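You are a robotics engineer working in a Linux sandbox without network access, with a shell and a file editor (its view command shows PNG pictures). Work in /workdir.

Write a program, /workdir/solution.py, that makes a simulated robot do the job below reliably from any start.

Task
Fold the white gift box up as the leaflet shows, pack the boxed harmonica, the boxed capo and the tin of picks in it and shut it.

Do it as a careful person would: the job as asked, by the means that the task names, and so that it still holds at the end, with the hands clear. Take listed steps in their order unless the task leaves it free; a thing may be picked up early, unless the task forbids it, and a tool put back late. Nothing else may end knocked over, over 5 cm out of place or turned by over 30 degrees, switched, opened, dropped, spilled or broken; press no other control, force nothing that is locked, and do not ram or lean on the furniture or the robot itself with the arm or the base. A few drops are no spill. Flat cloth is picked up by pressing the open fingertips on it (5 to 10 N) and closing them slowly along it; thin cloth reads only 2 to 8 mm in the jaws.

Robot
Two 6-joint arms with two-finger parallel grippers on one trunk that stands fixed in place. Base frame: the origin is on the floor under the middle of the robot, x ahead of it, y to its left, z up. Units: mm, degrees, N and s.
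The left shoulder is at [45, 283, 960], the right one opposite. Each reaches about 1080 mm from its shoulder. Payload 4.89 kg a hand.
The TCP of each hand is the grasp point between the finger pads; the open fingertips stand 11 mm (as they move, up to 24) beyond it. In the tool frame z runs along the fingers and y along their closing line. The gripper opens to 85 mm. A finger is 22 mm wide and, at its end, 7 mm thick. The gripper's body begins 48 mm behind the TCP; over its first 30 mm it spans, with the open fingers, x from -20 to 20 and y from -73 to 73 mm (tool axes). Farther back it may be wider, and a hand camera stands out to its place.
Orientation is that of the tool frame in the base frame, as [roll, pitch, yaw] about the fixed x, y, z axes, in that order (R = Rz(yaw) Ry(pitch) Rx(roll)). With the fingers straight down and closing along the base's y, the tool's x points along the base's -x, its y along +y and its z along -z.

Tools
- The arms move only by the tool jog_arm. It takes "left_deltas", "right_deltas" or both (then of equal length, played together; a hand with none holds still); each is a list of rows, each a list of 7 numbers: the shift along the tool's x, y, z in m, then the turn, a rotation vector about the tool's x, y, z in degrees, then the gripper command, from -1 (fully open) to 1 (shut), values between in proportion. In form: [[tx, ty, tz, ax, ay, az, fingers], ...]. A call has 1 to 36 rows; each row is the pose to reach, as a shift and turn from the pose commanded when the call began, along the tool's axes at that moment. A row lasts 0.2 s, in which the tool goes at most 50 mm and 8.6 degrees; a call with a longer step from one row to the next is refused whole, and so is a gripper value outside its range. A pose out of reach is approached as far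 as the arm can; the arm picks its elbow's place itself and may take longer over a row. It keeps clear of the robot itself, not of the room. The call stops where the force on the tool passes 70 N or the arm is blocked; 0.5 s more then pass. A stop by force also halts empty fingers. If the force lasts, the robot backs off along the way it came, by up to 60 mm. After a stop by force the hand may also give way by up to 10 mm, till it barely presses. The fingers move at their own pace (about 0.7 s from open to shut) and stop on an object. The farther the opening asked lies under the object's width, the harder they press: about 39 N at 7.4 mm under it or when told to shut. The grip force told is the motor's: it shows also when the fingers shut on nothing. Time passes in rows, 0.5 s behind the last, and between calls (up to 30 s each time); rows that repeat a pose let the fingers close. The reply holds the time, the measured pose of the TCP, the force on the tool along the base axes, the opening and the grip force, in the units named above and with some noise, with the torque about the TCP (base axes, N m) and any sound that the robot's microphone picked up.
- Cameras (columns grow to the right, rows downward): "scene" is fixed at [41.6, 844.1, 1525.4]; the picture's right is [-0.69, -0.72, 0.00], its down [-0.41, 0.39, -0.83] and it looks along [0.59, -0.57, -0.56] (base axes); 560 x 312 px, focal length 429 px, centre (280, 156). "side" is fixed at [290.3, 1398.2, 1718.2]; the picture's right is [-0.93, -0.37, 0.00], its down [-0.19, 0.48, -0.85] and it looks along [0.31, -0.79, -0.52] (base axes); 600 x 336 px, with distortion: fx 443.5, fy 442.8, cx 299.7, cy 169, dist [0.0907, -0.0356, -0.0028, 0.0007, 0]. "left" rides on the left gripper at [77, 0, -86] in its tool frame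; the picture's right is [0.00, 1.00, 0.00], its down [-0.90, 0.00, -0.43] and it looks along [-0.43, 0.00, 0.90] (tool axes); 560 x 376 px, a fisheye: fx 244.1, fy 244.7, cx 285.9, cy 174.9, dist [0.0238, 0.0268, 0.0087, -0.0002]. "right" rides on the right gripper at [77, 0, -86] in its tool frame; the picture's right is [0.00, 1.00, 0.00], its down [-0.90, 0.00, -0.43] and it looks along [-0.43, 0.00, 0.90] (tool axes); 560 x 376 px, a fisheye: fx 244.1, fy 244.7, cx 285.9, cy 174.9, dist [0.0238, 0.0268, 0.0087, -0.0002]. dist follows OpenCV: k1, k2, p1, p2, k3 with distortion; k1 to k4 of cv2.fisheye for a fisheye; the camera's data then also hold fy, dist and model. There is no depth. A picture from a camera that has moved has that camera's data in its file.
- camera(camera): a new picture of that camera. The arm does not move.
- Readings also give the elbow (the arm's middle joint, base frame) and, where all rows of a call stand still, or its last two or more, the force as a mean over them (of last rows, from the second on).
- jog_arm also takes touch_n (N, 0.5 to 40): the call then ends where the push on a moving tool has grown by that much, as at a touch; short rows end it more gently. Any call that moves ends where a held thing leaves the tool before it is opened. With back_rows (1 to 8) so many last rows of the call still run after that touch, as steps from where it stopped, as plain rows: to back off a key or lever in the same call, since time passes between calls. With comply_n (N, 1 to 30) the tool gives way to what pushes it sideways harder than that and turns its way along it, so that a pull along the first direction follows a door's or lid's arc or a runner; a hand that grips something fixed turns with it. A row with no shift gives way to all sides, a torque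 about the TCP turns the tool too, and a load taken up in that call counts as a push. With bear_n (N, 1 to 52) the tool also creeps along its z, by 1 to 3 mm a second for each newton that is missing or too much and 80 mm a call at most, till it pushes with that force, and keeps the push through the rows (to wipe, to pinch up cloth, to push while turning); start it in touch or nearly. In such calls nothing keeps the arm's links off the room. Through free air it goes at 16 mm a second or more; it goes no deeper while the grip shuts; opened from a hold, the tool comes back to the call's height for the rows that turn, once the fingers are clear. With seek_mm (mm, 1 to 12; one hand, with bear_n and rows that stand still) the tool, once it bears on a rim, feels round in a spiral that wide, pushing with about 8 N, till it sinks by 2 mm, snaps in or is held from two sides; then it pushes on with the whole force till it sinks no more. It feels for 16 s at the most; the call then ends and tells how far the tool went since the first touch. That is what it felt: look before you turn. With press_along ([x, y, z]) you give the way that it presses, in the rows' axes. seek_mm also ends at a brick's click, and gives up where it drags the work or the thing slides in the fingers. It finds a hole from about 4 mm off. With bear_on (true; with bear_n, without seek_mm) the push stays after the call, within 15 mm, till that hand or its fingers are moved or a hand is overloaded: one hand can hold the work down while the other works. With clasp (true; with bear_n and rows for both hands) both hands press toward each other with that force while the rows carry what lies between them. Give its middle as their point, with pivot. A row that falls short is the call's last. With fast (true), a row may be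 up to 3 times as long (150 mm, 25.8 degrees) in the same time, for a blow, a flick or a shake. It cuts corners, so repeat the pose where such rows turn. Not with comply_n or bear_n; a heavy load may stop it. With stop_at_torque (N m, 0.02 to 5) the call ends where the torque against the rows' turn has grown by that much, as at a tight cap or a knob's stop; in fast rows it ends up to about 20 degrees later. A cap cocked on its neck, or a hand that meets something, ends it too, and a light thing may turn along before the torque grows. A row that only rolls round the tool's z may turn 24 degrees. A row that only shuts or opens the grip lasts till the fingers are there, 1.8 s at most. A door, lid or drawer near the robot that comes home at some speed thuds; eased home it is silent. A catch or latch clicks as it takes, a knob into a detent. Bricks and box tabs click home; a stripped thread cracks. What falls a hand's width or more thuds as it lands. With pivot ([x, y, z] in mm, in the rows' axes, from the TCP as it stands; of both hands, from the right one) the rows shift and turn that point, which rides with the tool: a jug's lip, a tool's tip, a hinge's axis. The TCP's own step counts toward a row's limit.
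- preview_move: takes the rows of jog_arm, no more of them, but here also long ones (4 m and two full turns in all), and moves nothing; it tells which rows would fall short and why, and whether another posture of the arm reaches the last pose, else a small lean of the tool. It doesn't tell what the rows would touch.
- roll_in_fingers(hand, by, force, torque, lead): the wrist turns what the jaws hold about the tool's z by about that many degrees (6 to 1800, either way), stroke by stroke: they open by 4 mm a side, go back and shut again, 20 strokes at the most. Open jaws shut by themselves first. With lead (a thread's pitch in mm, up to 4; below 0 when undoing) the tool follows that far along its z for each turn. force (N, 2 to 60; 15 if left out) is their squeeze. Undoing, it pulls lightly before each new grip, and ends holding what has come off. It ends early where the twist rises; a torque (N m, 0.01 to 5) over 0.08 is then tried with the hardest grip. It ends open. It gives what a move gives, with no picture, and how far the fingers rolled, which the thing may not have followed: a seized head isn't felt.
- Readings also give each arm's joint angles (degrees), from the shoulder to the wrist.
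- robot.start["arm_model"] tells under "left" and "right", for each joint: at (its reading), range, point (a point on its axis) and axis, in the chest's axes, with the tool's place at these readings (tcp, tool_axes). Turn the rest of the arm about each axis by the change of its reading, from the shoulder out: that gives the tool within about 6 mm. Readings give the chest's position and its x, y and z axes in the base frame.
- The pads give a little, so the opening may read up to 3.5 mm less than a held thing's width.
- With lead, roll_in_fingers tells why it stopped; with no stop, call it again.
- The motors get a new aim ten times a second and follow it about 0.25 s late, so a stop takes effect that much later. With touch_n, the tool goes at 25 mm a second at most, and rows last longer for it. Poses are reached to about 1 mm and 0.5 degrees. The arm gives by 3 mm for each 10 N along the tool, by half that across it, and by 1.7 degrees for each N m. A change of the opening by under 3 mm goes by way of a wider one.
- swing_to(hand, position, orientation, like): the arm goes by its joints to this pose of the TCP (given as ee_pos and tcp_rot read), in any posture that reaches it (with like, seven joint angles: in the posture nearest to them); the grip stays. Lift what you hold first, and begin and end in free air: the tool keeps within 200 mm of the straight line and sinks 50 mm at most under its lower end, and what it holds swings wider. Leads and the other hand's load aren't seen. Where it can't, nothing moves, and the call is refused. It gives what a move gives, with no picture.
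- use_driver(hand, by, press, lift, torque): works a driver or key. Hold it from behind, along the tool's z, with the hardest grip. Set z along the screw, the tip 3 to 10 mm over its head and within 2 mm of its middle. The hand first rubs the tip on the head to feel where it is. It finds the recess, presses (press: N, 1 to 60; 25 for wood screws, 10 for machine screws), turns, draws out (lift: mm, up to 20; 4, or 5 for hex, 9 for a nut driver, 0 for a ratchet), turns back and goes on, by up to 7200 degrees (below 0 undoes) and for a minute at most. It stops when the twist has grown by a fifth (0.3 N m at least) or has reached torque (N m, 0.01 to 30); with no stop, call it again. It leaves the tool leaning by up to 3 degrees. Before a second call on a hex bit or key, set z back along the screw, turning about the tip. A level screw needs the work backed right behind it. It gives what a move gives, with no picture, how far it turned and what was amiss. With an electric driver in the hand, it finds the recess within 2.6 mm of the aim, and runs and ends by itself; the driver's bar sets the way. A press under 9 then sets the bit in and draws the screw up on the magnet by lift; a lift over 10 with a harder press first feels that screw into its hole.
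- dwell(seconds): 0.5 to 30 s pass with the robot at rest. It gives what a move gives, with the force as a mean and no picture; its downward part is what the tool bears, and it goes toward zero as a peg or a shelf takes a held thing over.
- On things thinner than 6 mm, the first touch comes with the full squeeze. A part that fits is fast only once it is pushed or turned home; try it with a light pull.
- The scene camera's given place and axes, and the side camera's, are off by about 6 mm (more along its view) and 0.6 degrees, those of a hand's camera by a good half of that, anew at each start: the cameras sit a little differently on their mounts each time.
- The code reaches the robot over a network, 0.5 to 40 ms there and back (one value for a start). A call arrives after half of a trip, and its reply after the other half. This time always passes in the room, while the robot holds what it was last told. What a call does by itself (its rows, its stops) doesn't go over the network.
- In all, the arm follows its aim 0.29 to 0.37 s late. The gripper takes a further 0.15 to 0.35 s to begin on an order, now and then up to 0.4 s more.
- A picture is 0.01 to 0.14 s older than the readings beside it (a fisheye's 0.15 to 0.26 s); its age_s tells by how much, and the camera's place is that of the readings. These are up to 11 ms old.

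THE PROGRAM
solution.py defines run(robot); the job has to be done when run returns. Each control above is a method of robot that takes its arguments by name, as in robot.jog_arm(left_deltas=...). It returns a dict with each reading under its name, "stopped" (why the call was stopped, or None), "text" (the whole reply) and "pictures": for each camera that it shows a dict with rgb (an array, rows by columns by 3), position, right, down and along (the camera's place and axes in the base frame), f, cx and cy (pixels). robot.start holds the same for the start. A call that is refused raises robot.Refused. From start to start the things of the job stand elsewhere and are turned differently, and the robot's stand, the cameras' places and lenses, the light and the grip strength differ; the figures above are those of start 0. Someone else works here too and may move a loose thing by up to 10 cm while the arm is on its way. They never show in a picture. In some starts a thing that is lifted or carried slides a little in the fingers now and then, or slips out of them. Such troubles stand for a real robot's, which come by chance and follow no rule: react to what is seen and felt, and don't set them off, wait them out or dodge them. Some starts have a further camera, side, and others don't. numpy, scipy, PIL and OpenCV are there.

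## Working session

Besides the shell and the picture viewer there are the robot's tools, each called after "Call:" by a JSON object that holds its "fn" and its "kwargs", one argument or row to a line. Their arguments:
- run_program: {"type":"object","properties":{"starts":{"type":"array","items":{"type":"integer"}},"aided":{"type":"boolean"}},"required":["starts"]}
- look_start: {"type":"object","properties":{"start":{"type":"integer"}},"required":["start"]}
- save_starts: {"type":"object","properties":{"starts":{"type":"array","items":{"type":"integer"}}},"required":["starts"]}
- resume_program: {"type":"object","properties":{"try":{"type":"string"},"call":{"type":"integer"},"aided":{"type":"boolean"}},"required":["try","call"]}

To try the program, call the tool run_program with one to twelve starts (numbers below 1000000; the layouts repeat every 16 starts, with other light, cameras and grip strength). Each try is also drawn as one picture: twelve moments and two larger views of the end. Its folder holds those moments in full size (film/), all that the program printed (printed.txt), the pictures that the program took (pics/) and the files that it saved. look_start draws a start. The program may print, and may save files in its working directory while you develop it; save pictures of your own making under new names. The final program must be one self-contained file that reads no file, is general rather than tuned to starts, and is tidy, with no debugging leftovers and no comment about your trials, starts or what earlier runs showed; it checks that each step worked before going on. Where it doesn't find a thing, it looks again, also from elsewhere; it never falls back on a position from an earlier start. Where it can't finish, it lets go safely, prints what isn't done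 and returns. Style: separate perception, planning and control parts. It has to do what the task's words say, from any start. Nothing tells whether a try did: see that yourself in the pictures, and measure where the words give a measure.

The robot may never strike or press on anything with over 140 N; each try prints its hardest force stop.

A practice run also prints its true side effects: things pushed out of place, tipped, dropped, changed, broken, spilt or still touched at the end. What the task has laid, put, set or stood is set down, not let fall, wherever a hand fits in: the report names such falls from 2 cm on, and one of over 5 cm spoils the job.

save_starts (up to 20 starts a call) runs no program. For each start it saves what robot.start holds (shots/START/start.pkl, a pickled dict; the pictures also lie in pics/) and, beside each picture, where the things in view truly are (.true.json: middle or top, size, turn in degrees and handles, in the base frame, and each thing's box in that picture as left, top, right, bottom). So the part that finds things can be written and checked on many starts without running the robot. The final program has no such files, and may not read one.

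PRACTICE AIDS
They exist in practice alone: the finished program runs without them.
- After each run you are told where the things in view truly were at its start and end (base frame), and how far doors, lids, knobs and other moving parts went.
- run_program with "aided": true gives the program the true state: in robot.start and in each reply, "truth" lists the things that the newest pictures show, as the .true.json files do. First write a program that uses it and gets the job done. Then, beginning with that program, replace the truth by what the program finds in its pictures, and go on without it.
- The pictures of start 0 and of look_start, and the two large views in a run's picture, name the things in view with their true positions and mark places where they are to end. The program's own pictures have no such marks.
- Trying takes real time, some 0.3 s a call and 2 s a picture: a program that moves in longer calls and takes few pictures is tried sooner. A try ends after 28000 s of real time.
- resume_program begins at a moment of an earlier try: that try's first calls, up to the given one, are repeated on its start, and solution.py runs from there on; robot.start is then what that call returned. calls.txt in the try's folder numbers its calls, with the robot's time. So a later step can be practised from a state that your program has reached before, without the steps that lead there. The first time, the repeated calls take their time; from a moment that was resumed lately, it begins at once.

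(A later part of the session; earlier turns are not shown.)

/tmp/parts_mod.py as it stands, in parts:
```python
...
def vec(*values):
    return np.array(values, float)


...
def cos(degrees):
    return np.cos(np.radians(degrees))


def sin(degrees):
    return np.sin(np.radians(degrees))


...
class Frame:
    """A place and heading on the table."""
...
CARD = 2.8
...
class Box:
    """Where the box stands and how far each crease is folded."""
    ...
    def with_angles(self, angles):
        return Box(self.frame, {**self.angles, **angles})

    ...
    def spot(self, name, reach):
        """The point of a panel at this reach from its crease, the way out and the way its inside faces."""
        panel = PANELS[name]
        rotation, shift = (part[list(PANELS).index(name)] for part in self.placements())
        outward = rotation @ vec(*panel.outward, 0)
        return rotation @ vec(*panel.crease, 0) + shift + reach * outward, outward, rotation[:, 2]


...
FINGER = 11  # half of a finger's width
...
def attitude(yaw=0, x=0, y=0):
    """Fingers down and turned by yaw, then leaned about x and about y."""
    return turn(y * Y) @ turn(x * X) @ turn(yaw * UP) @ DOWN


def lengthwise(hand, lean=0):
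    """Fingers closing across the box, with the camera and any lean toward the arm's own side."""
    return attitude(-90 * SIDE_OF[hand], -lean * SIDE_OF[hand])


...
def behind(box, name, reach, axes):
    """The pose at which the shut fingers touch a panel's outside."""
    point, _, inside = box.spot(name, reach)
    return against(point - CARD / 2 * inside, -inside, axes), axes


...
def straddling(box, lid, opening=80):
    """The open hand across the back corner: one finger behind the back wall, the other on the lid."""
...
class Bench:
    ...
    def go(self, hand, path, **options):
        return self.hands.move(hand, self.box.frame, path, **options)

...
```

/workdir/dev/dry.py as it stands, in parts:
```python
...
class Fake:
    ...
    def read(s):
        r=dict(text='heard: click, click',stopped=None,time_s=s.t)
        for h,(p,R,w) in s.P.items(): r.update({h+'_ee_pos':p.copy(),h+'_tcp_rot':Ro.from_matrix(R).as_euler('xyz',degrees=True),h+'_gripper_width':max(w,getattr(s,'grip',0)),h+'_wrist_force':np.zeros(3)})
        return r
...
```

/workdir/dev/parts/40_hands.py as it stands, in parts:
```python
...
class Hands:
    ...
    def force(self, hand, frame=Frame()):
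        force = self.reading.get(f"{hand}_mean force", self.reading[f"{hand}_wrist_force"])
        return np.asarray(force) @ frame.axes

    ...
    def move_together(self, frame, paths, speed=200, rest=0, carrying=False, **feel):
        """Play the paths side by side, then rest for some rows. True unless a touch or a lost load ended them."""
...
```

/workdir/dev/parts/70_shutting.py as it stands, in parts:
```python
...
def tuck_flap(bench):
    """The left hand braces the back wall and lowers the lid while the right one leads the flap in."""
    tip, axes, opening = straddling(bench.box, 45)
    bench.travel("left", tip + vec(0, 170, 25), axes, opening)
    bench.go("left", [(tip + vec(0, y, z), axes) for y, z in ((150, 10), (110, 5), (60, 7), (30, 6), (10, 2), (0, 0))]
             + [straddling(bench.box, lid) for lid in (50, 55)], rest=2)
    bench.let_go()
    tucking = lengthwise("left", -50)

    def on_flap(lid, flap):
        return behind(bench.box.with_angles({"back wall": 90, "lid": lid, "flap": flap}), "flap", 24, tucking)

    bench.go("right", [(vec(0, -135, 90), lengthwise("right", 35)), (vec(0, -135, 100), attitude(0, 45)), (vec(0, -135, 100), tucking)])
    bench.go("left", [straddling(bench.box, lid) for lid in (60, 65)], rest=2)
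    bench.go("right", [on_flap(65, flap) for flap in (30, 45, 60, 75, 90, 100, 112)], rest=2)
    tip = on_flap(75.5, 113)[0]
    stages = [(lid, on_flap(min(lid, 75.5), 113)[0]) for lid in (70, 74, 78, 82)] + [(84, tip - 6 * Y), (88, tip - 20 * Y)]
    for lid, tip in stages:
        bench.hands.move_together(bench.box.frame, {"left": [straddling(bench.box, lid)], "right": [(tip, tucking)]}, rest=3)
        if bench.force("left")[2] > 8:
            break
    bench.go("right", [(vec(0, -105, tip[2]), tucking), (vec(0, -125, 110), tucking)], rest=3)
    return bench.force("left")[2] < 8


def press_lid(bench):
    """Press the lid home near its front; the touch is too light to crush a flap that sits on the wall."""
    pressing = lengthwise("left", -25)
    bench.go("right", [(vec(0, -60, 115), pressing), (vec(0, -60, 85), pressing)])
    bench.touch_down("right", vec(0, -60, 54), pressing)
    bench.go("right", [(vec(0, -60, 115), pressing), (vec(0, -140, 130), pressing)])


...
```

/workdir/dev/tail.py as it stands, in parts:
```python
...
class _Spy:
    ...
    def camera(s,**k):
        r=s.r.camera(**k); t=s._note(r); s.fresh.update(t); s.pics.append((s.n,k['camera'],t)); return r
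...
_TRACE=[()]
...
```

```bash
cd /workdir && python3 dev/sum.py 054 330; cat dev/l
```

```text
054_start20 OK 727s looks 0:1 1:3 2:2 3:2 4:1 5:2 6:3 7:1 8:4 9:1
      6:#144 fw=90/0
054_start27 OK 714s looks 0:1 1:4 2:2 3:2 4:1 5:2 6:3 7:1 8:4 9:1
      6:#155 fw=90/0
054_start28 OK 747s looks 0:1 1:4 2:2 3:2 4:1 5:2 6:3 7:1 8:4 9:1
      6:#169 fw=90/0; 7:#219 f=74/65
054_start29 OK 725s looks 0:1 1:4 2:2 3:2 4:1 5:2 6:3 7:1 8:4 9:1
      6:#148 fw=90/0; 7:#198 f=73/64
054_start30 OK 720s looks 0:1 1:4 2:2 3:2 4:1 5:2 6:3 7:1 8:4 9:1
      6:#146 fw=90/0
054_start32 OK 769s looks 0:1 1:4 2:2 3:2 4:1 5:2 6:3 7:1 8:4 9:1
      6:#166 fw=90/0; 7:#216 f=74/65
054_start33 OK 822s looks 0:1 1:4 2:3 3:2 4:1 5:2 6:3 7:1 8:4 9:1
      6:#165 fw=90/0
054_start34 OK 785s looks 0:1 1:4 2:2 3:2 4:1 5:2 6:3 7:1 8:4 9:3
      6:#156 fw=90/0; 7:#205 f=75/66; 9:#287 fit 136/0.45,138/0.46,144/0.45; 9:#287 f=88/56 l=92/51; 9:#290 f=65/56
054_start35 OK 770s looks 0:1 1:5 2:2 3:2 4:1 5:2 6:3 7:1 8:4 9:1
      6:#178 fw=90/0; 7:#228 f=74/64; 8:#232 f=74/64
054_start36 OK 712s looks 0:1 1:3 2:2 3:2 4:1 5:2 6:3 7:1 8:4 9:1
      6:#142 fw=90/0
054_start37 OK 739s looks 0:1 1:4 2:2 3:2 4:1 5:2 6:3 7:1 8:4 9:1
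      6:#159 fw=90/0; 7:#209 f=74/64; 8:#213 f=74/64; 8:#228 f=73/64; 8:#244 f=73/64; 8:#258 f=73/64
054_start38 OK 768s looks 0:1 1:3 2:2 3:2 4:1 5:2 6:3 7:2 8:5 9:1
      6:#140 fw=90/0; 8:#225  heard: thud stopped in row 14 (left hand): the held thing left the to
#!/bin/bash
# l RUN [from] : compact log, truth on the same line
cat /workdir/runs/$1*/log.txt | sed -e ':a;N;$!ba;s/\n      T/ ‖/g' | sed -E 's/ (nbe|fbe|nfe|ffe)=-?[0-9]+\b( |$)/ /g; s/ (nbe|fbe|nfe|ffe)=-?[0-9]+\b( |$)/ /g; s/, 741.0//; s/\.0([],)])/\1/g; s/stopped in row [0-9]+ \((left|right) hand\)://; s/  +/ /g' | cut -c1-${W:-190} | tail -n +${2:-1}
```

```bash
cd /workdir && n=$(grep -n '== 9' runs/054_start34/log.txt | cut -d: -f1); W=170 dev/l 054_start34 $n | head -70; echo; n=$(grep -n '== 9' runs/054_start35/log.txt | cut -d: -f1); W=170 dev/l 054_start35 $n | head -34
```

```text
== 9 shutting the lid
 #258 621.0 r [ -0.8 -82.8 72.7] F[-1.3 -0.3 0.3] w0
 #259 622.8 r [ -0.6 -83.6 57.3] F[-0.6 -0.6 0.7] w0 TOUCH
 #260 623.9 r [ -0.6 -83.6 57.3] F[-0.1 0.1 0.4] w0 TOUCH
 #261 627.9 r [ 0.1 -84.1 56.5] F[-2.8 -2.1 14.2] w0
 #262 634.2 l [ 0.1 341.9 93.1] F[-0.1 0.3 -1. ] w0
 #263 639.4 l [ 0.1 -3.8 139.9] F[0.5 0.6 0.5] w0
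 #265 673.6 l [ 0.3 342.4 92.8] F[ 0. -0.1 0.2] w0
 #266 678.4 l [ -0.1 226.2 87. ] F[ 0.8 0.6 -0.3] w80
 #267 681.5 l [ 0.1 52.6 58. ] F[0.8 1.2 0.9] w80
 #268 682.7 r [ 1. -83.1 92.9] F[0.5 0.8 0.3] w0
 #269 688.1 r [ 0.5 -134.8 100.3] F[ 0.3 -0.2 0.2] w0
 #270 689.6 l [ 0.7 50.1 52. ] F[0.7 0.7 1.2] w80
 #271 692.2 r [ 1. -72.8 91.4] F[ 0.1 -6. 2.4] w0
 #272 693.7 l [ 0.9 51.4 48.4] F[-0. 4.7 -0.8] w81 | r [ 1.5 -76.1 80.7] F[-0.9 -7.2 7.6] w0
 #273 695.1 l [ 1.1 50.4 46.3] F[0.5 6.6 0.3] w81 | r [ 2.2 -78.9 72.4] F[ 0.9 -9.7 11.3] w0
 #274 696.5 l [ 1. 49.8 47.1] F[-1.9 6.9 5.7] w83 | r [ 2.2 -79.6 69.4] F[ 0. -11. 12.8] w0
 #275 698.6 l [ 1. 49.1 47.4] F[-3.3 8.6 11.3] w85 | r [ 2.2 -79.6 69.4] F[ 0.8 -10.9 12.1] w0
 #276 699.7 r [ -0.6 -105.3 70.1] F[-0.3 0.2 0.5] w0 the held thing left the tool
 #277 701.8 r [ -0.2 -124.9 109.7] F[-0.2 -0.2 0.3] w0
 #278 703.4 r [ 0.3 -59.6 84.8] F[-0.1 -0.7 0.8] w0
 #279 705.1 r [ 0.2 -60.2 72.1] F[0.6 0.1 0.5] w0 TOUCH
 #280 706.2 r [ 0.2 -59.9 70.6] F[-0.9 0.2 0.9] w0 TOUCH
 #281 707.2 r [ -0.1 -59.5 70.8] F[-0.6 1.1 1.2] w0 TOUCH
 #282 708.9 r [ -0.4 -140.1 128.5] F[-1. -0.1 -0.1] w0
 #283 711.3 l [ 1.7 256.9 171.1] F[-1.1 0.6 -0.6] w81
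 #284 715.0 l [ 0.4 240.1 200.2] F[-0.1 0.5 0.2] w85
 #285 720.8 r [ 0.2 -89.8 161.1] F[-0.3 -0.4 0.1] w85
LOOK #287 (724.0 -77.8 -0.1) err(-2.0 -0.8 -0.1) 136/0.45 138/0.46 144/0.45 bw=89/? f=88/56 fbe=87/? ffe=90/90 fs=89/89 fw=96/94 iw=100/100 l=92/51 nbe=83/? nfe=90/90 ns=
 #288 724.1 r [ 0.2 -89.8 161.1] F[ 0.4 -0.2 -0.4] w85
LOOK #290 (725.3 -76.8 0.1) err(-0.7 0.2 0.1) 282/0.72 bw=47/? f=65/56 fbe=85/? ffe=90/90 fs=89/89 fw=93/94 iw=100/100 l=56/51 nbe=82/? nfe=90/90 ns=89/89 nw=93/93 wt=79/
 #291 727.0 r [ 0.5 -83.5 75.5] F[-0.1 0.4 0.3] w0
 #292 728.9 r [ 0.3 -84.8 56.2] F[0.6 0.2 0.7] w0 TOUCH
 #293 729.9 r [ 0.3 -84.8 56.2] F[ 0.1 -0.5 -0.2] w0 TOUCH
 #294 733.9 r [ 1. -84.9 55.6] F[-1.9 -1.8 14.1] w0
 #295 738.4 l [ 0.2 223.9 88.8] F[-0. -0.2 -0.1] w80
 #296 741.4 l [-0.4 53.1 57.5] F[-0.2 0.8 -0.4] w80
 #297 742.7 r [ 0.8 -84.1 93.3] F[0.4 0.5 0. ] w0
 #298 748.1 r [ -0.4 -135. 99.8] F[-0.3 0.1 -0.5] w0
 #299 749.5 l [ 0.4 50.7 51.4] F[-0.2 0.3 0.4] w80
 #300 752.2 r [ -0. -72.5 91.7] F[ 0.2 -4. 1.4] w0
 #301 753.6 l [-0.2 50. 48.5] F[-0.1 4.4 -2.2] w81 | r [ -0.4 -75.9 78. ] F[-0.3 -4.4 1.3] w0
 #302 755.1 l [-0.5 49.2 45.9] F[ 0.1 4.8 -2.2] w81 | r [ -0.5 -77.5 68.2] F[ 0. -4.9 1.5] w0
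 #303 756.5 l [-0. 48.7 43.1] F[ 0. 4.8 -2.4] w81 | r [ -0.1 -78. 63.5] F[ 0.2 -5.3 2. ] w0
 #304 758.0 l [ 0.3 48.5 41.6] F[-0.2 5.4 0.1] w81 | r [ -0.2 -78. 63.4] F[ 0.6 -5.4 1.7] w0
 #305 759.4 l [-0.1 46.7 40.8] F[-0.1 1.4 1.7] w81 | r [ -0.1 -82.1 63.1] F[-0. -0.4 0. ] w0
 #306 760.6 l [-0.2 46.4 38.1] F[0.2 1.1 0.5] w80 | r [ 0. -96.3 63.5] F[-0.5 -0.4 0.4] w0 the held thing left the tool
 #307 761.6 l [-0.1 46.6 37.8] F[0.3 0.4 2.2] w80 | r [ 0.1 -96.4 62.8] F[-0.7 0.2 0. ] w0
 #308 763.5 r [ -0.3 -124.7 110. ] F[-0.3 -0. 0.1] w0
 #309 765.1 r [ -0.4 -60.3 85.4] F[-0.3 -0.4 -0.2] w0
 #310 767.9 r [ 0.1 -60.5 53.6] F[-0.2 0. -0.7] w0 TOUCH
 #311 769.5 r [ -0.4 -139.5 130.5] F[ 0. 0.3 -0.3] w0
 #312 772.0 l [ -1.1 256.8 167.8] F[-0.1 -0.7 -0.2] w80
 #313 775.6 l [ -1.5 239.2 199.7] F[0.2 0.1 0. ] w85
 #314 781.5 r [ 0.2 -90. 159.8] F[0.2 0.1 0.2] w85
LOOK #316 (725.6 -77.5 0.3) err(-0.4 0.5 0.3) 346/0.72 bw=90/? f=88/86 fbe=84/? ffe=90/90 fs=89/90 fw=93/93 iw=100/101 l=93/94 nbe=82/? nfe=90/90 ns=89/90 nw=93/92 wt=79/
 #317 783.5 l [ -3.7 337.6 280.8] F[ 0.2 0.3 -0.9] w85
 #318 785.3 r [ -6.5 -183.3 279.3] F[ 0.5 -0. 0.1] w85

== 9 shutting the lid
 #279 665.3 r [ 2.3 -84. 73.5] F[-0.2 -1. -0.3] w0
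 #280 667.1 r [ 0.3 -83.5 57.6] F[-0.9 -0.4 0.5] w0 TOUCH
 #281 668.1 r [ 0.3 -83.4 57.6] F[-0.5 -0. 0.1] w0 TOUCH
 #282 672.1 r [ 0.9 -84.2 56.5] F[-1.8 -2.2 14.3] w0
 #283 678.4 l [ 1.1 341.1 94.6] F[ 0.8 0.1 -0.1] w0
 #284 683.7 l [ -0.8 -4.4 139.2] F[0.2 0.9 0.6] w0
 #286 718.7 l [ -0.6 343.7 90.9] F[0.4 0.2 0.8] w0
 #287 723.6 l [ -0.3 222.4 88.8] F[-0.1 0.1 0. ] w80
 #288 726.6 l [ 0.5 53.5 57.9] F[0.4 0.6 1.2] w80
 #289 727.9 r [ 1.6 -83.2 93.2] F[-0.1 1.2 0. ] w0
 #290 733.4 r [ -0.5 -135.9 99.8] F[ 1.1 -0.7 0.1] w0
 #291 734.8 l [ 1.3 51.1 51.7] F[-0.1 0.8 1.1] w80
 #292 737.5 r [ 0.2 -72.4 92. ] F[-0.4 -3.7 2.1] w0
 #293 739.0 l [ 0.4 50.8 48. ] F[ 0.9 3.5 -1.3] w80 | r [ 0.1 -75.9 78.4] F[-0.1 -3.7 1. ] w0
 #294 740.4 l [ 0.6 49.9 45.6] F[ 0.2 4.3 -1.3] w81 | r [ 0.2 -78.2 67. ] F[ 0.1 -3.5 1. ] w0
 #295 741.9 l [ 0.1 49.8 43.2] F[ 0.5 3. -0.4] w81 | r [ 0.4 -78.6 63.1] F[-0.4 -3.8 1. ] w0
 #296 743.3 l [ 0.7 49.4 41.6] F[-0.2 5.2 -0.5] w81 | r [ 0.5 -79. 62.8] F[-0.3 -4.7 0.1] w0
 #297 744.8 l [ 0.8 48.3 40.2] F[0.7 0.3 1.3] w80 | r [ 0.2 -82.8 62.9] F[-0.4 0. -0.2] w0
 #298 746.2 l [ 0.5 48.1 37.1] F[0.1 0.6 1.2] w80 | r [ -0.3 -96.6 63.2] F[-0. -0.2 -0. ] w0
 #299 748.1 r [ -0.4 -124.6 111.7] F[ 0.2 -0.3 0.2] w0
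 #300 749.6 r [ -0.2 -58.7 83.2] F[-0.3 -0. -0.1] w0
 #301 751.8 r [ 0.1 -61.5 53.5] F[0.1 0.2 1.1] w0
 #302 753.5 r [ 0.2 -142.7 132.4] F[0.1 1. 0.6] w0
 #303 756.0 l [ 1. 255.3 169.5] F[-0.7 -1. 0.1] w80
 #304 760.5 l [ -0.2 242.3 198.9] F[-0.1 -0. -0.1] w85
 #305 766.4 r [ -0.3 -88.9 158.3] F[-0.1 -0.4 0. ] w85
LOOK #307 (678.5 -75.1 0.1) err(-0.5 0.9 0.1) 388/0.73 bw=89/? f=88/85 fbe=85/? ffe=90/90 fs=89/90 fw=92/93 iw=100/100 l=94/94 nbe=82/? nfe=90/90 ns=89/90 nw=95/94 wt=79/
 #308 768.1 l [ 1.3 335.3 279.5] F[ 0.2 -0.7 0. ] w85
 #309 769.8 r [ -0.5 -186.7 277.8] F[ 0.1 -0.3 0.5] w85
```

```bash
cd /workdir && sed -n 268,276p runs/054_start34/calls.txt | cut -c1-200; ls runs/054_start34 | head -30; cat dev/x1.py | head -30; grep -n "^LOOK" runs/054_start34/log.txt | tail -5 | cut -c1-260
```

```text
268 682.7 s jog_arm
269 688.1 s jog_arm
270 689.6 s jog_arm
271 692.2 s jog_arm
272 693.7 s jog_arm
273 695.1 s jog_arm
274 696.5 s jog_arm
275 698.6 s jog_arm
276 699.7 s jog_arm
calls.txt
film
film.png
fits.pkl
log.txt
pics
printed.txt
solution.py
state1.pkl
state10.pkl
state2.pkl
state3.pkl
state4.pkl
state5.pkl
state6.pkl
state7.pkl
state8.pkl
state9.pkl
truths.pkl
def _x(bench):
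    H=bench.hands; H._trust_free_hands=lambda:None; rng=np.random.default_rng(1); out=[]
    for i in range(36):
        rest=(0,1,3)[i%3]; goal=vec(700,250,950)+rng.uniform(-1,1,3)*(80,100,60); ax=attitude(rng.uniform(-90,0),rng.uniform(-30,30))
        H.move('left',Frame(),[(goal,ax)],rest=rest); a=H.tip('left')-goal; t=turn_between(ax,H.pose('left')[1])
        H.wait(1); b=H.tip('left')-goal; out.append((rest,*a,*b,*t))
    out=np.array(out)
    for r in (0,1,3):
        o=out[out[:,0]==r]; print(r,'at reply',o[:,1:4].mean(0).round(2),o[:,1:4].std(0).round(2),'settled',o[:,4:7].mean(0).round(2),o[:,4:7].std(0).round(2),'change',np.abs(o[:,1:4]-o[:,4:7]).max().round(2),'turn',o[:,7:].std(0).round(2))
    print(out[:,4:7].round(1).T)
    raise Unfinished('x')
STEPS=[('x',_x)]*10; _TO=_FROM=0
230:LOOK #242 (724.0 -77.4 -0.1) err(0.0 0.6 -0.1) 442/0.69 bw=28/? f=72/66 fbe=87/? ffe=90/90 fs=89/89 fw=96/94 iw=100/100 nbe=83/? nfe=90/90 ns=89/89 nw=94/93 wt=79/79
243:LOOK #256 (724.0 -77.8 -0.1) err(-0.0 0.2 -0.1) 414/0.66 bw=28/29 f=72/66 fbe=87/87 ffe=90/90 fs=89/89 fw=96/94 iw=100/100 nbe=83/84 nfe=90/90 ns=89/89 nw=95/93 wt=79/79
273:LOOK #287 (724.0 -77.8 -0.1) err(-2.0 -0.8 -0.1) 136/0.45 138/0.46 144/0.45 bw=89/? f=88/56 fbe=87/? ffe=90/90 fs=89/89 fw=96/94 iw=100/100 l=92/51 nbe=83/? nfe=90/90 ns=89/89 nw=95/93 wt=79/79
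275:LOOK #290 (725.3 -76.8 0.1) err(-0.7 0.2 0.1) 282/0.72 bw=47/? f=65/56 fbe=85/? ffe=90/90 fs=89/89 fw=93/94 iw=100/100 l=56/51 nbe=82/? nfe=90/90 ns=89/89 nw=93/93 wt=79/79
300:LOOK #316 (725.6 -77.5 0.3) err(-0.4 0.5 0.3) 346/0.72 bw=90/? f=88/86 fbe=84/? ffe=90/90 fs=89/90 fw=93/93 iw=100/101 l=93/94 nbe=82/? nfe=90/90 ns=89/90 nw=93/92 wt=79/78
```

```bash
cd /workdir && cat > solution.py <<'E'
def run(robot):
    for c in ('scene','side','left','right'):
        try: r=robot.camera(camera=c)
        except Exception as e: print(c,e); continue
        tr=r.get('truth') or []; tr=tr['things'] if isinstance(tr,dict) else tr
        print(c,[(t['name'][15:],round(t['now'],1)) if 'now' in t else (t['name'],t['centre'],t['yaw']) for t in tr if 'box' in t['name'] and 'boxed' not in t['name']])
E
```

```text
(no output)
```

Call:
{"fn": "resume_program", "kwargs": {
  "try": "runs/054_start34",
  "call": 272,
  "aided": true
}}

```text
start 34: the program crashed; ended at 694 s after 1 calls; force stops 0; side effects: fan box back is still touched; fan box flap is still touched; picture: runs/055_start34/film.png
truly, at the start (base frame, mm): white gift box middle [757.0, -132.0, 741.0], turned 5.0 degrees; boxed harmonica middle [740.0, 423.0, 750.0], turned -166.0 degrees; white gift box inside top [756.0, -130.0, 743.0], turned 5.0 degrees; boxed capo middle [777.0, -374.0, 749.0], turned 135.0 degrees; tin of picks middle [921.0, 388.0, 748.0], turned 145.0 degrees; white gift box lid flap middle [727.0, 192.0, 741.0], turned to -0.0 degrees (shut 90.0, open 0.0); white gift box left front ear middle [659.0, -254.0, 741.0], turned to -0.0 degrees (shut 90.0, open 0.0); white gift box lid middle [736.0, 89.0, 741.0], turned to 0.0 degrees (shut 90.0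, open 0.0); white gift box wall top middle [770.0, -274.0, 741.0], turned to -0.0 degrees (shut 90.0, open 0.0); white gift box inner wall middle [773.0, -304.0, 741.0], turned to -0.0 degrees (shut 90.0, open 0.0); white gift box left lid wing middle [639.0, 83.0, 741.0], turned to 0.0 degrees (shut 90.0, open 0.0); white gift box front wall middle [767.0, -245.0, 741.0], turned to -0.0 degrees (shut 90.0, open 0.0); white gift box left side middle [649.0, -142.0, 741.0], turned to 0.0 degrees (shut 90.0, open 0.0); white gift box right lid wing middle [833.0, 101.0, 741.0], turned to 0.0 degrees (shut 90.0, open 0.0); white gift box right front ear middle [875.0, -234.0, 741.0], turned to -0.0 degrees (shut 90.0, open 0.0); white gift box back wall middle [746.0, -19.0, 741.0], turned to -0.0 degrees (shut 90.0, open 0.0)
truly, at the end (base frame, mm): white gift box middle [725.0, -76.0, 741.0], turned 0.0 degrees; boxed harmonica middle [696.0, -75.0, 753.0], turned -180.0 degrees; white gift box inside top [725.0, -74.0, 743.0], turned 0.0 degrees; boxed capo middle [751.0, -104.0, 752.0], turned -180.0 degrees; tin of picks middle [744.0, -30.0, 751.0], turned 180.0 degrees; white gift box lid flap middle [725.0, -150.0, 819.0], turned to 84.9 degrees (shut 90.0, open 0.0); white gift box wall top middle [725.0, -159.0, 795.0], turned to 78.7 degrees (shut 90.0, open 0.0); white gift box back wall middle [725.0, 13.0, 768.0], turned to 86.2 degrees (shut 90.0, open 0.0); white gift box lid middle [725.0, -64.0, 817.0], turned to 77.7 degrees (shut 90.0, open 0.0); white gift box inner wall middle [725.0, -155.0, 770.0], turned to 100.4 degrees (shut 90.0, open 0.0); white gift box front wall middle [725.0, -163.0, 768.0], turned to 89.6 degrees (shut 90.0, open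 0.0); white gift box left back ear middle [672.0, 8.0, 769.0], turned to 89.3 degrees (shut 90.0, open 0.0); white gift box right back ear middle [778.0, 8.0, 769.0], turned to 89.3 degrees (shut 90.0, open 0.0); white gift box right front ear middle [778.0, -159.0, 769.0], turned to 89.6 degrees (shut 90.0, open 0.0); white gift box left front ear middle [673.0, -159.0, 769.0], turned to 89.6 degrees (shut 90.0, open 0.0); white gift box right lid wing middle [801.0, -73.0, 798.0], turned to 93.8 degrees (shut 90.0, open 0.0)
truly, parts that move: white gift box lid flap turns from 90 (shut) to 0 (open) degrees: -0 at the start, -0 to 136.9 on the way, 84.9 at the end; white gift box left front ear turns from 90 (shut) to 0 (open) degrees: -0 at the start, -39.1 to 157.4 on the way, 89.6 at the end; white gift box lid turns from 90 (shut) to 0 (open) degrees: 0 at the start, -0.6 to 77.7 on the way, 77.7 at the end; white gift box wall top turns from 90 (shut) to 0 (open) degrees: -0 at the start, -0 to 80.9 on the way, 78.7 at the end; white gift box inner wall turns from 90 (shut) to 0 (open) degrees: -0 at the start, -0 to 124 on the way, 100.4 at the end; white gift box left lid wing turns from 90 (shut) to 0 (open) degrees: 0 at the start, 0 to 163.6 on the way, 93 at the end; white gift box front wall turns from 90 (shut) to 0 (open) degrees: -0 at the start, -0.1 to 90.5 on the way, 89.6 at the end; white gift box left side turns from 90 (shut) to 0 (open) degrees: 0 at the start, 0 to 149.3 on the way, 88.7 at the end
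Traceback (most recent call last):
  File "solution.py", line 6, in run
    print(c,[(t['name'][15:],round(t['now'],1)) if 'now' in t else (t['name'],t['centre'],t['yaw']) for t in tr if 'box' in t['name'] and 'boxed' not in t['name']])
                                                                              ~^^^^^^^^^^
KeyError: 'centre'
```

```bash
cd /workdir && cat > dev/ttuck.py <<'E'
import sys,glob,re
for d in sorted(sum((glob.glob('/workdir/runs/'+a+'*') for a in sys.argv[1:]),[])):
    try: L=open(d+'/log.txt').read().split('== 9')[1].split('\n')
    except Exception: continue
    idx=[i for i,l in enumerate(L) if ' | r ' in l and ' | r ' not in L[i-1] and ' | r ' not in L[i-2]]
    for i in idx:
        g=lambda l:[list(map(float,x.split())) for x in re.findall(r'\[([^\]]*)\]',l)]
        a=g(L[i-1]); l0=g(L[i-2]); rows=[g(l) for l in L[i:i+4] if ' | r ' in l]
        print(d.split('/')[-1].ljust(12),'l65 %4.1f %4.1f'%tuple(l0[0][1:]),'r %5.1f %4.1f'%tuple(a[0][1:]),'Fy',*['%5.1f'%v for v in [a[1][1]]+[r[3][1] for r in rows]],'Fz',*['%4.1f'%v for v in [a[1][2]]+[r[3][2] for r in rows]])
E
python3 dev/ttuck.py 052 054; python3 - <<'E'
import sys; sys.path.insert(0,'/workdir/dev')
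import glob
src=''.join(open(f).read() for f in sorted(glob.glob('/workdir/dev/parts/*.py'))); exec(src)
b=Box(Frame(),{})
for lid in (45,55,65,70,74,78,82,84,88):
    t,a,o=straddling(b,lid); bb=b.with_angles({'back wall':90,'lid':lid,'flap':113})
    print(lid,t.round(1),'lean %.0f'%np.degrees(np.arcsin(a[1,2])),'crease',bb.spot('flap',0)[0].round(1),'tip',bb.spot('flap',44)[0].round(1),'finger',behind(bb,'flap',24,lengthwise('left',-50))[0].round(1))
E
```

```text
052_start16  l65 49.6 53.4 r -72.9 91.1 Fy  -4.0  -3.8  -3.8  -3.1  -4.7 Fz  2.1  1.2  1.0  3.9  3.5
052_start17  l65 48.0 51.6 r -74.1 91.9 Fy  -6.8  -7.5 -11.8 -13.3 -14.3 Fz  2.7 10.1 16.6 18.8 12.8
052_start17  l65 49.3 53.7 r -73.4 92.4 Fy  -4.2  -4.7  -4.8  -4.1  -4.5 Fz  1.6  1.4  0.9  1.2  1.3
052_start18  l65 49.5 53.4 r -72.4 92.9 Fy  -5.1  -4.7  -4.5  -5.4  -5.6 Fz  2.3  1.5  1.0  1.1  0.4
052_start19  l65 50.6 52.4 r -73.1 90.7 Fy  -5.0  -4.5  -4.5  -5.6  -6.9 Fz  2.0  1.5  1.1  1.9  1.9
052_start21  l65 48.4 52.4 r -73.1 92.6 Fy  -6.1  -6.4  -7.2  -6.6  -7.0 Fz  2.5  1.8  1.4  1.5  2.3
052_start22  l65 48.4 52.8 r -71.6 91.6 Fy  -4.4  -4.5  -5.0  -5.4  -5.7 Fz  2.0  1.4  1.1  1.3 -0.3
052_start23  l65 49.2 51.6 r -72.3 93.1 Fy  -5.4  -5.4  -5.5  -5.7  -7.0 Fz  2.4  1.7  1.2  1.1  0.2
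052_start24  l65 49.7 52.6 r -73.0 92.9 Fy  -5.1  -5.7  -5.8  -5.7  -6.3 Fz  2.3  1.7  1.2  1.0  0.1
052_start25  l65 49.9 51.1 r -72.1 92.3 Fy  -3.0  -3.6  -2.6  -3.9  -3.9 Fz  1.5  1.4  0.8  1.2 -0.1
052_start26  l65 50.8 53.5 r -71.7 92.1 Fy  -3.4  -3.4  -4.1  -4.1  -4.2 Fz  1.4  1.3  0.9  1.2  1.1
052_start31  l65 46.8 51.1 r -74.4 92.6 Fy  -7.3  -7.0  -6.4  -8.2  -9.2 Fz  2.7  2.3  1.5  1.4  0.3
054_start20  l65 49.3 50.4 r -73.3 91.9 Fy  -3.8  -3.9  -4.3  -4.5  -5.6 Fz  1.8  1.0  1.1  1.6  0.2
054_start27  l65 48.9 52.9 r -73.1 91.3 Fy  -4.7  -5.3  -5.2  -5.7  -6.1 Fz  2.3  1.5  1.3  3.3  2.5
054_start28  l65 48.6 52.3 r -73.7 92.2 Fy  -5.2  -5.7  -5.8  -4.7  -5.8 Fz  2.3  1.5  0.9  2.9  1.9
054_start29  l65 49.6 52.8 r -72.7 92.2 Fy  -4.1  -4.3  -4.7  -4.3  -5.6 Fz  1.8  1.6  1.0  0.9  0.1
054_start30  l65 49.5 52.8 r -72.9 91.8 Fy  -3.6  -3.3  -3.4  -3.8  -4.0 Fz  1.4  1.1  1.0  2.2  1.5
054_start32  l65 49.5 52.3 r -72.6 91.9 Fy  -4.8  -4.9  -5.5  -4.2  -4.8 Fz  2.1  1.4  1.2  1.3  0.0
054_start33  l65 49.6 52.4 r -72.8 92.8 Fy  -5.5  -5.3  -3.3  -2.4  -2.6 Fz  2.4  5.4  2.0  2.8  2.5
054_start34  l65 50.1 52.0 r -72.8 91.4 Fy  -6.0  -7.2  -9.7 -11.0 -10.9 Fz  2.4  7.6 11.3 12.8 12.1
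054_start34  l65 50.7 51.4 r -72.5 91.7 Fy  -4.0  -4.4  -4.9  -5.3  -5.4 Fz  1.4  1.3  1.5  2.0  1.7
054_start35  l65 51.1 51.7 r -72.4 92.0 Fy  -3.7  -3.7  -3.5  -3.8  -4.7 Fz  2.1  1.0  1.0  1.0  0.1
054_start36  l65 50.5 51.5 r -73.6 92.7 Fy  -1.8  -3.0  -2.8  -3.4  -3.3 Fz  1.2  1.0  0.8  6.4  5.6
054_start37  l65 49.5 52.7 r -73.1 91.3 Fy  -4.5  -5.2  -4.7  -5.6  -5.4 Fz  2.1  1.7  1.0  1.9  1.4
054_start38  l65 50.2 51.3 r -72.8 91.4 Fy  -5.9  -5.7  -3.0  -1.6  -1.7 Fz  2.6  5.7  1.2  3.5  3.5
45 [ 0.  55.6 63.1] lean -54 crease [  0.  -28.8 169.9] tip [  0.  -45.3 129.1] finger [  0.  -46.2 139.8]
55 [ 0.  52.2 58.1] lean -46 crease [  0.  -47.1 148.2] tip [  0.  -56.3 105.1] finger [ -0.  -60.5 116.5]
65 [ 0.  49.4 52.4] lean -37 crease [  0.  -61.3 123.5] tip [  0.  -62.9  79.6] finger [ -0.  -70.6  91.1]
70 [ 0.  48.3 49.3] lean -33 crease [  0.  -66.8 110.4] tip [  0.  -64.5  66.4] finger [ -0.  -74.   77.9]
74 [ 0.  47.6 46.8] lean -29 crease [  0.  -70.3  99.6] tip [  0.  -64.9  55.9] finger [ -0.  -75.8  67.1]
78 [ 0.  47.1 44.2] lean -25 crease [  0.  -73.   88.5] tip [  0.  -64.6  45.3] finger [ -0.  -76.9  56.2]
82 [ 0.  46.7 41.5] lean -21 crease [  0.  -75.   77.3] tip [  0.  -63.6  34.8] finger [ -0.  -77.2  45.2]
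84 [ 0.  46.5 40.1] lean -20 crease [  0.  -75.7  71.6] tip [  0.  -62.8  29.6] finger [ -0.  -77.   39.7]
88 [ 0.  46.4 37.3] lean -16 crease [  0.  -76.5  60.3] tip [  0.  -60.7  19.2] finger [ -0.  -76.2  28.7]
```

```bash
cd /workdir && python3 - <<'E'
p='dev/parts/70_shutting.py'; s=open(p).read()
old=s[s.index('    def on_flap(lid, flap):'):s.index('    for lid, tip in stages:')]
new='''    def on_flap(lid, flap):
        """The finger's upper corner keeps its place on the flap, so as not to drag the lid down."""
        point, _, inside = bench.box.with_angles({"back wall": 90, "lid": lid, "flap": flap}).spot("flap", 31)
        return point - CARD / 2 * inside - FINGER * vec(0, cos(50), sin(50)), tucking

    bench.go("right", [(vec(0, -135, 90), lengthwise("right", 35)), (vec(0, -135, 100), attitude(0, 45)), (vec(0, -135, 100), tucking)])
    bench.go("left", [straddling(bench.box, lid) for lid in (60, 65)], rest=2)
    bench.go("right", [on_flap(65, flap) for flap in (30, 45, 60, 75, 90, 105, 117)], rest=2)
    tip = on_flap(73, 117)[0]
    stages = [(lid, on_flap(min(lid, 73), 117)[0]) for lid in (69, 73, 78, 82)] + [(84, tip - 10 * Y), (88, tip - 24 * Y)]
'''
open(p,'w').write(s.replace(old,new))
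E
cat > dev/x1.py <<'E'
_tuck=tuck_flap
def tuck_flap(bench):
    _TRACE[0]=('scene','side','right'); r=_tuck(bench); _TRACE[0]=(); return r
_SIDE=True
E
python3 - <<'E'
import glob
src=''.join(open(f).read() for f in sorted(glob.glob('/workdir/dev/parts/*.py'))); exec(src)
b=Box(Frame(),{})
for lid,flap in [(65,30),(65,60),(65,90),(65,117),(69,117),(73,117)]:
    p,_,i=b.with_angles({'back wall':90,'lid':lid,'flap':flap}).spot('flap',31); print(lid,flap,(p-CARD/2*i-FINGER*vec(0,cos(50),sin(50))).round(1))
print(lengthwise('left',-50).round(2))
E
X=x1.py dev/b 054_start34 9 9
```

```text
65 30 [  0.  -99.4 113.8]
65 60 [  0.  -94.6  98.5]
65 90 [  0.  -82.8  87.6]
65 117 [  0.  -68.7  84.1]
69 117 [  0.  -71.   73.6]
73 117 [  0.  -72.5  63.1]
[[-0.    1.    0.  ]
 [ 0.64  0.    0.77]
 [ 0.77  0.   -0.64]]
resume /workdir/runs/054_start34 step 9 call 257
```

Call:
{"fn": "resume_program", "kwargs": {
  "try": "runs/054_start34",
  "call": 257,
  "aided": true
}}

```text
start 34: the program ran to its end; ended at 724 s after 67 calls; force stops 0; side effects: none; picture: runs/056_start34/film.png
truly, at the start (base frame, mm): white gift box middle [757.0, -132.0, 741.0], turned 5.0 degrees; boxed harmonica middle [740.0, 423.0, 750.0], turned -166.0 degrees; white gift box inside top [756.0, -130.0, 743.0], turned 5.0 degrees; boxed capo middle [777.0, -374.0, 749.0], turned 135.0 degrees; tin of picks middle [921.0, 388.0, 748.0], turned 145.0 degrees; white gift box lid flap middle [727.0, 192.0, 741.0], turned to -0.0 degrees (shut 90.0, open 0.0); white gift box left front ear middle [659.0, -254.0, 741.0], turned to -0.0 degrees (shut 90.0, open 0.0); white gift box lid middle [736.0, 89.0, 741.0], turned to 0.0 degrees (shut 90.0, open 0.0); white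 gift box wall top middle [770.0, -274.0, 741.0], turned to -0.0 degrees (shut 90.0, open 0.0); white gift box inner wall middle [773.0, -304.0, 741.0], turned to -0.0 degrees (shut 90.0, open 0.0); white gift box left lid wing middle [639.0, 83.0, 741.0], turned to 0.0 degrees (shut 90.0, open 0.0); white gift box front wall middle [767.0, -245.0, 741.0], turned to -0.0 degrees (shut 90.0, open 0.0); white gift box left side middle [649.0, -142.0, 741.0], turned to 0.0 degrees (shut 90.0, open 0.0); white gift box right lid wing middle [833.0, 101.0, 741.0], turned to 0.0 degrees (shut 90.0, open 0.0); white gift box right front ear middle [875.0, -234.0, 741.0], turned to -0.0 degrees (shut 90.0, open 0.0); white gift box back wall middle [746.0, -19.0, 741.0], turned to -0.0 degrees (shut 90.0, open 0.0)
truly, at the end (base frame, mm): white gift box wall top middle [724.0, -184.0, 795.0], turned to 78.9 degrees (shut 90.0, open 0.0); white gift box front wall middle [724.0, -187.0, 768.0], turned to 89.6 degrees (shut 90.0, open 0.0); white gift box inner wall middle [724.0, -180.0, 770.0], turned to 100.2 degrees (shut 90.0, open 0.0); white gift box lid flap middle [724.0, -176.0, 766.0], turned to 85.3 degrees (shut 90.0, open 0.0); white gift box lid middle [724.0, -93.0, 791.0], turned to 94.5 degrees (shut 90.0, open 0.0); white gift box left lid wing middle [648.0, -96.0, 770.0], turned to 92.8 degrees (shut 90.0, open 0.0); white gift box left side middle [643.0, -100.0, 768.0], turned to 89.7 degrees (shut 90.0, open 0.0); white gift box right side middle [806.0, -101.0, 768.0], turned to 89.7 degrees (shut 90.0, open 0.0); white gift box back wall middle [725.0, -13.0, 768.0], turned to 87.8 degrees (shut 90.0, open 0.0)
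truly, parts that move: white gift box lid flap turns from 90 (shut) to 0 (open) degrees: -0 at the start, -0 to 136.9 on the way, 85.3 at the end; white gift box left front ear turns from 90 (shut) to 0 (open) degrees: -0 at the start, -39.1 to 157.4 on the way, 89.6 at the end; white gift box lid turns from 90 (shut) to 0 (open) degrees: 0 at the start, -0.6 to 94.5 on the way, 94.5 at the end; white gift box wall top turns from 90 (shut) to 0 (open) degrees: -0 at the start, -0 to 80.9 on the way, 78.9 at the end; white gift box inner wall turns from 90 (shut) to 0 (open) degrees: -0 at the start, -0 to 124 on the way, 100.2 at the end; white gift box left lid wing turns from 90 (shut) to 0 (open) degrees: 0 at the start, 0 to 163.6 on the way, 92.8 at the end; white gift box front wall turns from 90 (shut) to 0 (open) degrees: -0 at the start, -0.1 to 90.5 on the way, 89.6 at the end; white gift box left side turns from 90 (shut) to 0 (open) degrees: 0 at the start, 0 to 149.3 on the way, 89.7 at the end
OK 9:720s
```

```bash
cd /workdir; W=230 dev/l 056 8 | head -30
```

```text
 #266 673.6 l [ 0.8 342.4 93. ] F[-0.4 0.4 -0.4] w0
 #267 678.4 l [ -0.3 225.2 87.1] F[ 0.4 -0.5 0.3] w81 ‖ fw=90 iw=100 nw=93 ns=89 l=24 f=66 fw=94 fs=89 wt=79 ([724, -77], 0)
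 #271 681.5 l [ 0.3 52.6 57.8] F[0.4 1.4 0.7] w81 ‖ bw=90 fw=90 iw=100 l=53 f=66 fw=94 wt=79 ([724, -77], 0)
 #275 682.9 r [ 0.7 -82.9 93.5] F[ 0. -0.3 -0.4] w0 ‖ bw=90 fw=90 iw=100 nw=93 l=53 f=66 fw=94 wt=79 ([724, -77], 0)
 #279 688.5 r [ 0.4 -135.3 100.1] F[ 0.1 0.9 -0.4] w0 ‖ bw=90 fw=90 iw=100 nw=93 ns=89 l=53 f=66 fw=94 wt=79 ([724, -78], 0)
 #283 690.0 l [ 0.9 50.1 52.1] F[0.8 0.8 1. ] w81 ‖ bw=90 fw=90 iw=100 nw=93 l=62 f=66 fw=94 fs=89 wt=79 ([724, -80], 0)
 #287 692.6 r [ 0.3 -69.4 84.1] F[ 0.5 -1.3 0.5] w0 ‖ bw=89 fw=90 iw=100 l=64 f=115 fw=94 wt=79 ([724, -80], 0)
 #291 694.1 l [ 0.7 49.1 50. ] F[0.5 1.1 0.7] w81 | r [ 0.8 -72. 73.3] F[ 0.4 -1.8 -0.2] w0 ‖ bw=90 fw=90 iw=100 l=68 f=116 fw=94 wt=79 ([724, -80], 0)
 #295 695.7 l [ 0.1 48.8 47.3] F[0.3 1. 1.2] w81 | r [ 0.6 -73.2 63.6] F[ 0.4 -1.4 -0.2] w0 ‖ bw=90 fw=90 iw=100 l=71 f=117 fw=94 wt=79 ([724, -80], 0)
 #299 697.2 l [ 0.9 47.8 46.2] F[-1.8 1.9 5.3] w82 | r [ 0.6 -73.1 63.3] F[ 0.3 -1.3 0.1] w0 ‖ bw=90 fw=90 iw=100 l=74 f=122 fw=94 wt=79 ([725, -80], 0)
 #303 698.8 l [ 0.8 46.8 43.5] F[-1.3 1.2 7. ] w83 | r [ 0.5 -73. 63.3] F[ 0.3 -1. -0.1] w0 ‖ bw=86 fw=90 iw=100 l=81 f=122 fw=94 wt=79 ([725, -80], 0)
 #307 700.3 l [ 1.1 47.1 43.5] F[0.8 0.5 8.7] w82 | r [ 0.3 -80.5 64.4] F[-0.3 4.7 2.8] w0 ‖ bw=87 fw=90 iw=100 l=82 f=121 fw=94 wt=79 ([725, -85], 0)
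 #311 702.3 r [ 0.4 -125.4 109.1] F[-0.2 0.1 0.2] w0 ‖ bw=87 fw=90 iw=100 nw=93 l=84 f=92 fw=94 wt=79 ([724, -100], 0)
 #315 704.0 r [ 0.6 -60. 85.3] F[ 0.9 0.8 -0.8] w0
 #316 706.8 r [ 0.2 -59.9 54.7] F[-0.1 -0.2 0.2] w0 TOUCH
 #317 708.4 r [ 0.3 -139.5 129.8] F[0.1 0.3 0. ] w0
 #318 710.8 l [ 0.1 257.8 168.7] F[-1. -0.1 0. ] w80
 #319 714.5 l [ 0.3 240.4 200.7] F[ 0.3 -0.4 -0.1] w85
 #320 720.3 r [ -0.6 -90.1 159.3] F[ 0. -0.6 0.4] w85
LOOK #322 (724.4 -99.9 -0.3) 209/0.38 397/0.71 bw=91/88 f=88/85 fbe=86/? ffe=90/? fs=89/90 fw=96/94 iw=100/100 l=93/94 nbe=83/? nfe=90/? ns=89/90 nw=95/93 wt=79/79
 #323 722.5 l [ -6. 359.6 279.7] F[0.3 0.4 0.1] w85
 #324 724.1 r [ -3.9 -161.1 279.4] F[ 0.2 0. -0.5] w85
```

```bash
cd /workdir && python3 - <<'E'
p='dev/parts/70_shutting.py'; s=open(p).read()
old=s[s.index('    bench.go("right", [on_flap(65, flap)'):s.index('def press_lid')]
new='''    bench.go("right", [on_flap(65, flap) for flap in (30, 45, 60, 75, 90, 105, 114)], rest=2)
    tip = on_flap(72, 114)[0]
    stages = ((69, on_flap(69, 114)[0]), (73, tip), (78, tip), (83, tip - 4 * Y), (84, tip + vec(0, -30, 3)), (89, tip + vec(0, -45, 25)))
    for lid, tip in stages:
        bench.hands.move_together(bench.box.frame, {"left": [straddling(bench.box, lid)], "right": [(tip, tucking)]}, rest=3)
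        if is_blocked := bench.force("left")[2] > 14:
            break
    bench.go("right", [(vec(0, -115, tip[2]), tucking), (vec(0, -125, 110), tucking)], rest=1)
    return not is_blocked


'''
open(p,'w').write(s.replace(old,new))
E
X=x1.py dev/b 054_start34 9 9
```

```text
resume /workdir/runs/054_start34 step 9 call 257
```

Call:
{"fn": "resume_program", "kwargs": {
  "try": "runs/054_start34",
  "call": 257,
  "aided": true
}}

```text
start 34: the program ran to its end; ended at 727 s after 71 calls; force stops 0; side effects: none; picture: runs/057_start34/film.png
truly, at the start (base frame, mm): white gift box middle [757.0, -132.0, 741.0], turned 5.0 degrees; boxed harmonica middle [740.0, 423.0, 750.0], turned -166.0 degrees; white gift box inside top [756.0, -130.0, 743.0], turned 5.0 degrees; boxed capo middle [777.0, -374.0, 749.0], turned 135.0 degrees; tin of picks middle [921.0, 388.0, 748.0], turned 145.0 degrees; white gift box lid flap middle [727.0, 192.0, 741.0], turned to -0.0 degrees (shut 90.0, open 0.0); white gift box left front ear middle [659.0, -254.0, 741.0], turned to -0.0 degrees (shut 90.0, open 0.0); white gift box lid middle [736.0, 89.0, 741.0], turned to 0.0 degrees (shut 90.0, open 0.0); white gift box wall top middle [770.0, -274.0, 741.0], turned to -0.0 degrees (shut 90.0, open 0.0); white gift box inner wall middle [773.0, -304.0, 741.0], turned to -0.0 degrees (shut 90.0, open 0.0); white gift box left lid wing middle [639.0, 83.0, 741.0], turned to 0.0 degrees (shut 90.0, open 0.0); white gift box front wall middle [767.0, -245.0, 741.0], turned to -0.0 degrees (shut 90.0, open 0.0); white gift box left side middle [649.0, -142.0, 741.0], turned to 0.0 degrees (shut 90.0, open 0.0); white gift box right lid wing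 middle [833.0, 101.0, 741.0], turned to 0.0 degrees (shut 90.0, open 0.0); white gift box right front ear middle [875.0, -234.0, 741.0], turned to -0.0 degrees (shut 90.0, open 0.0); white gift box back wall middle [746.0, -19.0, 741.0], turned to -0.0 degrees (shut 90.0, open 0.0)
truly, at the end (base frame, mm): white gift box wall top middle [724.0, -164.0, 795.0], turned to 78.6 degrees (shut 90.0, open 0.0); white gift box front wall middle [724.0, -167.0, 768.0], turned to 89.6 degrees (shut 90.0, open 0.0); white gift box inner wall middle [724.0, -160.0, 770.0], turned to 100.5 degrees (shut 90.0, open 0.0); white gift box lid middle [724.0, -74.0, 791.0], turned to 93.6 degrees (shut 90.0, open 0.0); white gift box left side middle [643.0, -80.0, 768.0], turned to 89.6 degrees (shut 90.0, open 0.0); white gift box right side middle [806.0, -80.0, 768.0], turned to 89.6 degrees (shut 90.0, open 0.0); white gift box back wall middle [724.0, 7.0, 768.0], turned to 88.7 degrees (shut 90.0, open 0.0)
truly, parts that move: white gift box lid flap turns from 90 (shut) to 0 (open) degrees: -0 at the start, -0 to 120.7 on the way, 86.4 at the end; white gift box left front ear turns from 90 (shut) to 0 (open) degrees: -0 at the start, -0 to -0 on the way, -0 at the end; white gift box lid turns from 90 (shut) to 0 (open) degrees: 0 at the start, -0.6 to 93.6 on the way, 93.6 at the end; white gift box wall top turns from 90 (shut) to 0 (open) degrees: -0 at the start, -0 to 78.9 on the way, 78.6 at the end; white gift box inner wall turns from 90 (shut) to 0 (open) degrees: -0 at the start, -0 to 100.5 on the way, 100.5 at the end; white gift box left lid wing turns from 90 (shut) to 0 (open) degrees: 0 at the start, 0 to 93.1 on the way, 93 at the end; white gift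 box front wall turns from 90 (shut) to 0 (open) degrees: -0 at the start, -0 to 90.4 on the way, 89.6 at the end; white gift box left side turns from 90 (shut) to 0 (open) degrees: 0 at the start, 0 to 89.6 on the way, 89.6 at the end
OK 9:723s
```

```bash
cd /workdir; W=230 dev/l 057 13 | sed 's/fw=90 iw=100//; s/ wt=79//' | head -16
```

```text
 #283 691.0 l [ 1.2 49.2 51.6] F[0.1 1.1 0.8] w81 ‖ bw=90  nw=93 l=63 f=66 fw=94 fs=89 ([724, -80], 0)
 #287 693.5 r [ 0.6 -71.3 84.4] F[-0.4 -1.5 0.4] w0 ‖ bw=89  nw=93 l=65 f=113 fw=94 fs=89 ([724, -80], 0)
 #291 695.1 l [ 1.4 48.3 49.2] F[0.9 1.5 1.8] w81 | r [ 1.3 -73.6 73.8] F[-0.3 -1.5 0.3] w0 ‖ bw=89  nw=93 l=68 f=113 fw=94 fs=89 ([724, -80], 0)
 #295 696.6 l [ 0.9 47.5 47.2] F[0.7 2. 2.8] w81 | r [ 1.1 -75.4 65.4] F[ 0.3 -1.4 0.1] w0 ‖ bw=90  nw=93 l=71 f=115 fw=94 fs=89 ([724, -80], 0)
 #299 698.2 l [ 1. 46.6 45.5] F[0.6 2. 5.4] w81 | r [ 1.1 -75.4 65.2] F[ 0.3 -1.9 -0. ] w0 ‖ bw=90  nw=93 l=74 f=121 fw=94 fs=89 ([724, -80], 0)
 #303 699.7 l [ 0.9 45.9 42.4] F[-0.4 0.9 6.9] w83 | r [ 0.1 -79.2 65. ] F[ 0.1 -2.7 0.1] w0 ‖ bw=87  nw=93 l=82 f=108 fw=94 fs=89 ([724, -80], 0)
 #307 701.3 l [ 0.9 46.9 39.5] F[-0.2 0.9 1.4] w81 | r [ 0.2 -104.7 67.9] F[-0.1 -0.5 0.1] w0 ‖ bw=89  nw=93 l=84 f=94 fw=94 fs=89 ([724, -80], 0)
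 #311 702.8 l [ 0.8 46.4 35.9] F[0.2 1. 1.3] w81 | r [ -0.2 -119.7 91.2] F[-0.2 -0. 0.4] w0 ‖ bw=90  nw=93 l=88 f=92 fw=94 fs=89 ([724, -80], 0)
 #315 704.2 r [ -0.6 -125.3 110.3] F[ 0. -0.2 -0.1] w0 ‖ bw=90 fw=90 nw=93 ns=89 l=89 f=91 fw=94 fs=89 ([724, -80], 0)
 #319 706.0 r [ -0.1 -59.8 84.8] F[-0.2 0.2 1.3] w0
 #320 708.7 r [ 1.1 -60.5 53.7] F[0.4 0.2 1.1] w0 TOUCH
 #321 710.5 r [ -1.1 -141. 129.3] F[-0.1 0.2 -0.9] w0
 #322 712.9 l [ 2. 256.7 164.9] F[0.2 0.6 0.2] w81
 #323 717.2 l [ 0.7 240.6 199.6] F[-0.1 0.1 0.2] w85
 #324 723.1 r [ 0.3 -89.8 160.7] F[0.1 0.1 0. ] w85
LOOK #326 (724.4 -79.6 0) 384/0.74 bw=91/89 f=88/86 fbe=86/? ffe=90/? fs=89/90 fw=96/94 iw=100/100 l=92/94 nbe=83/? nfe=90/? ns=89/90 nw=95/?/79
```

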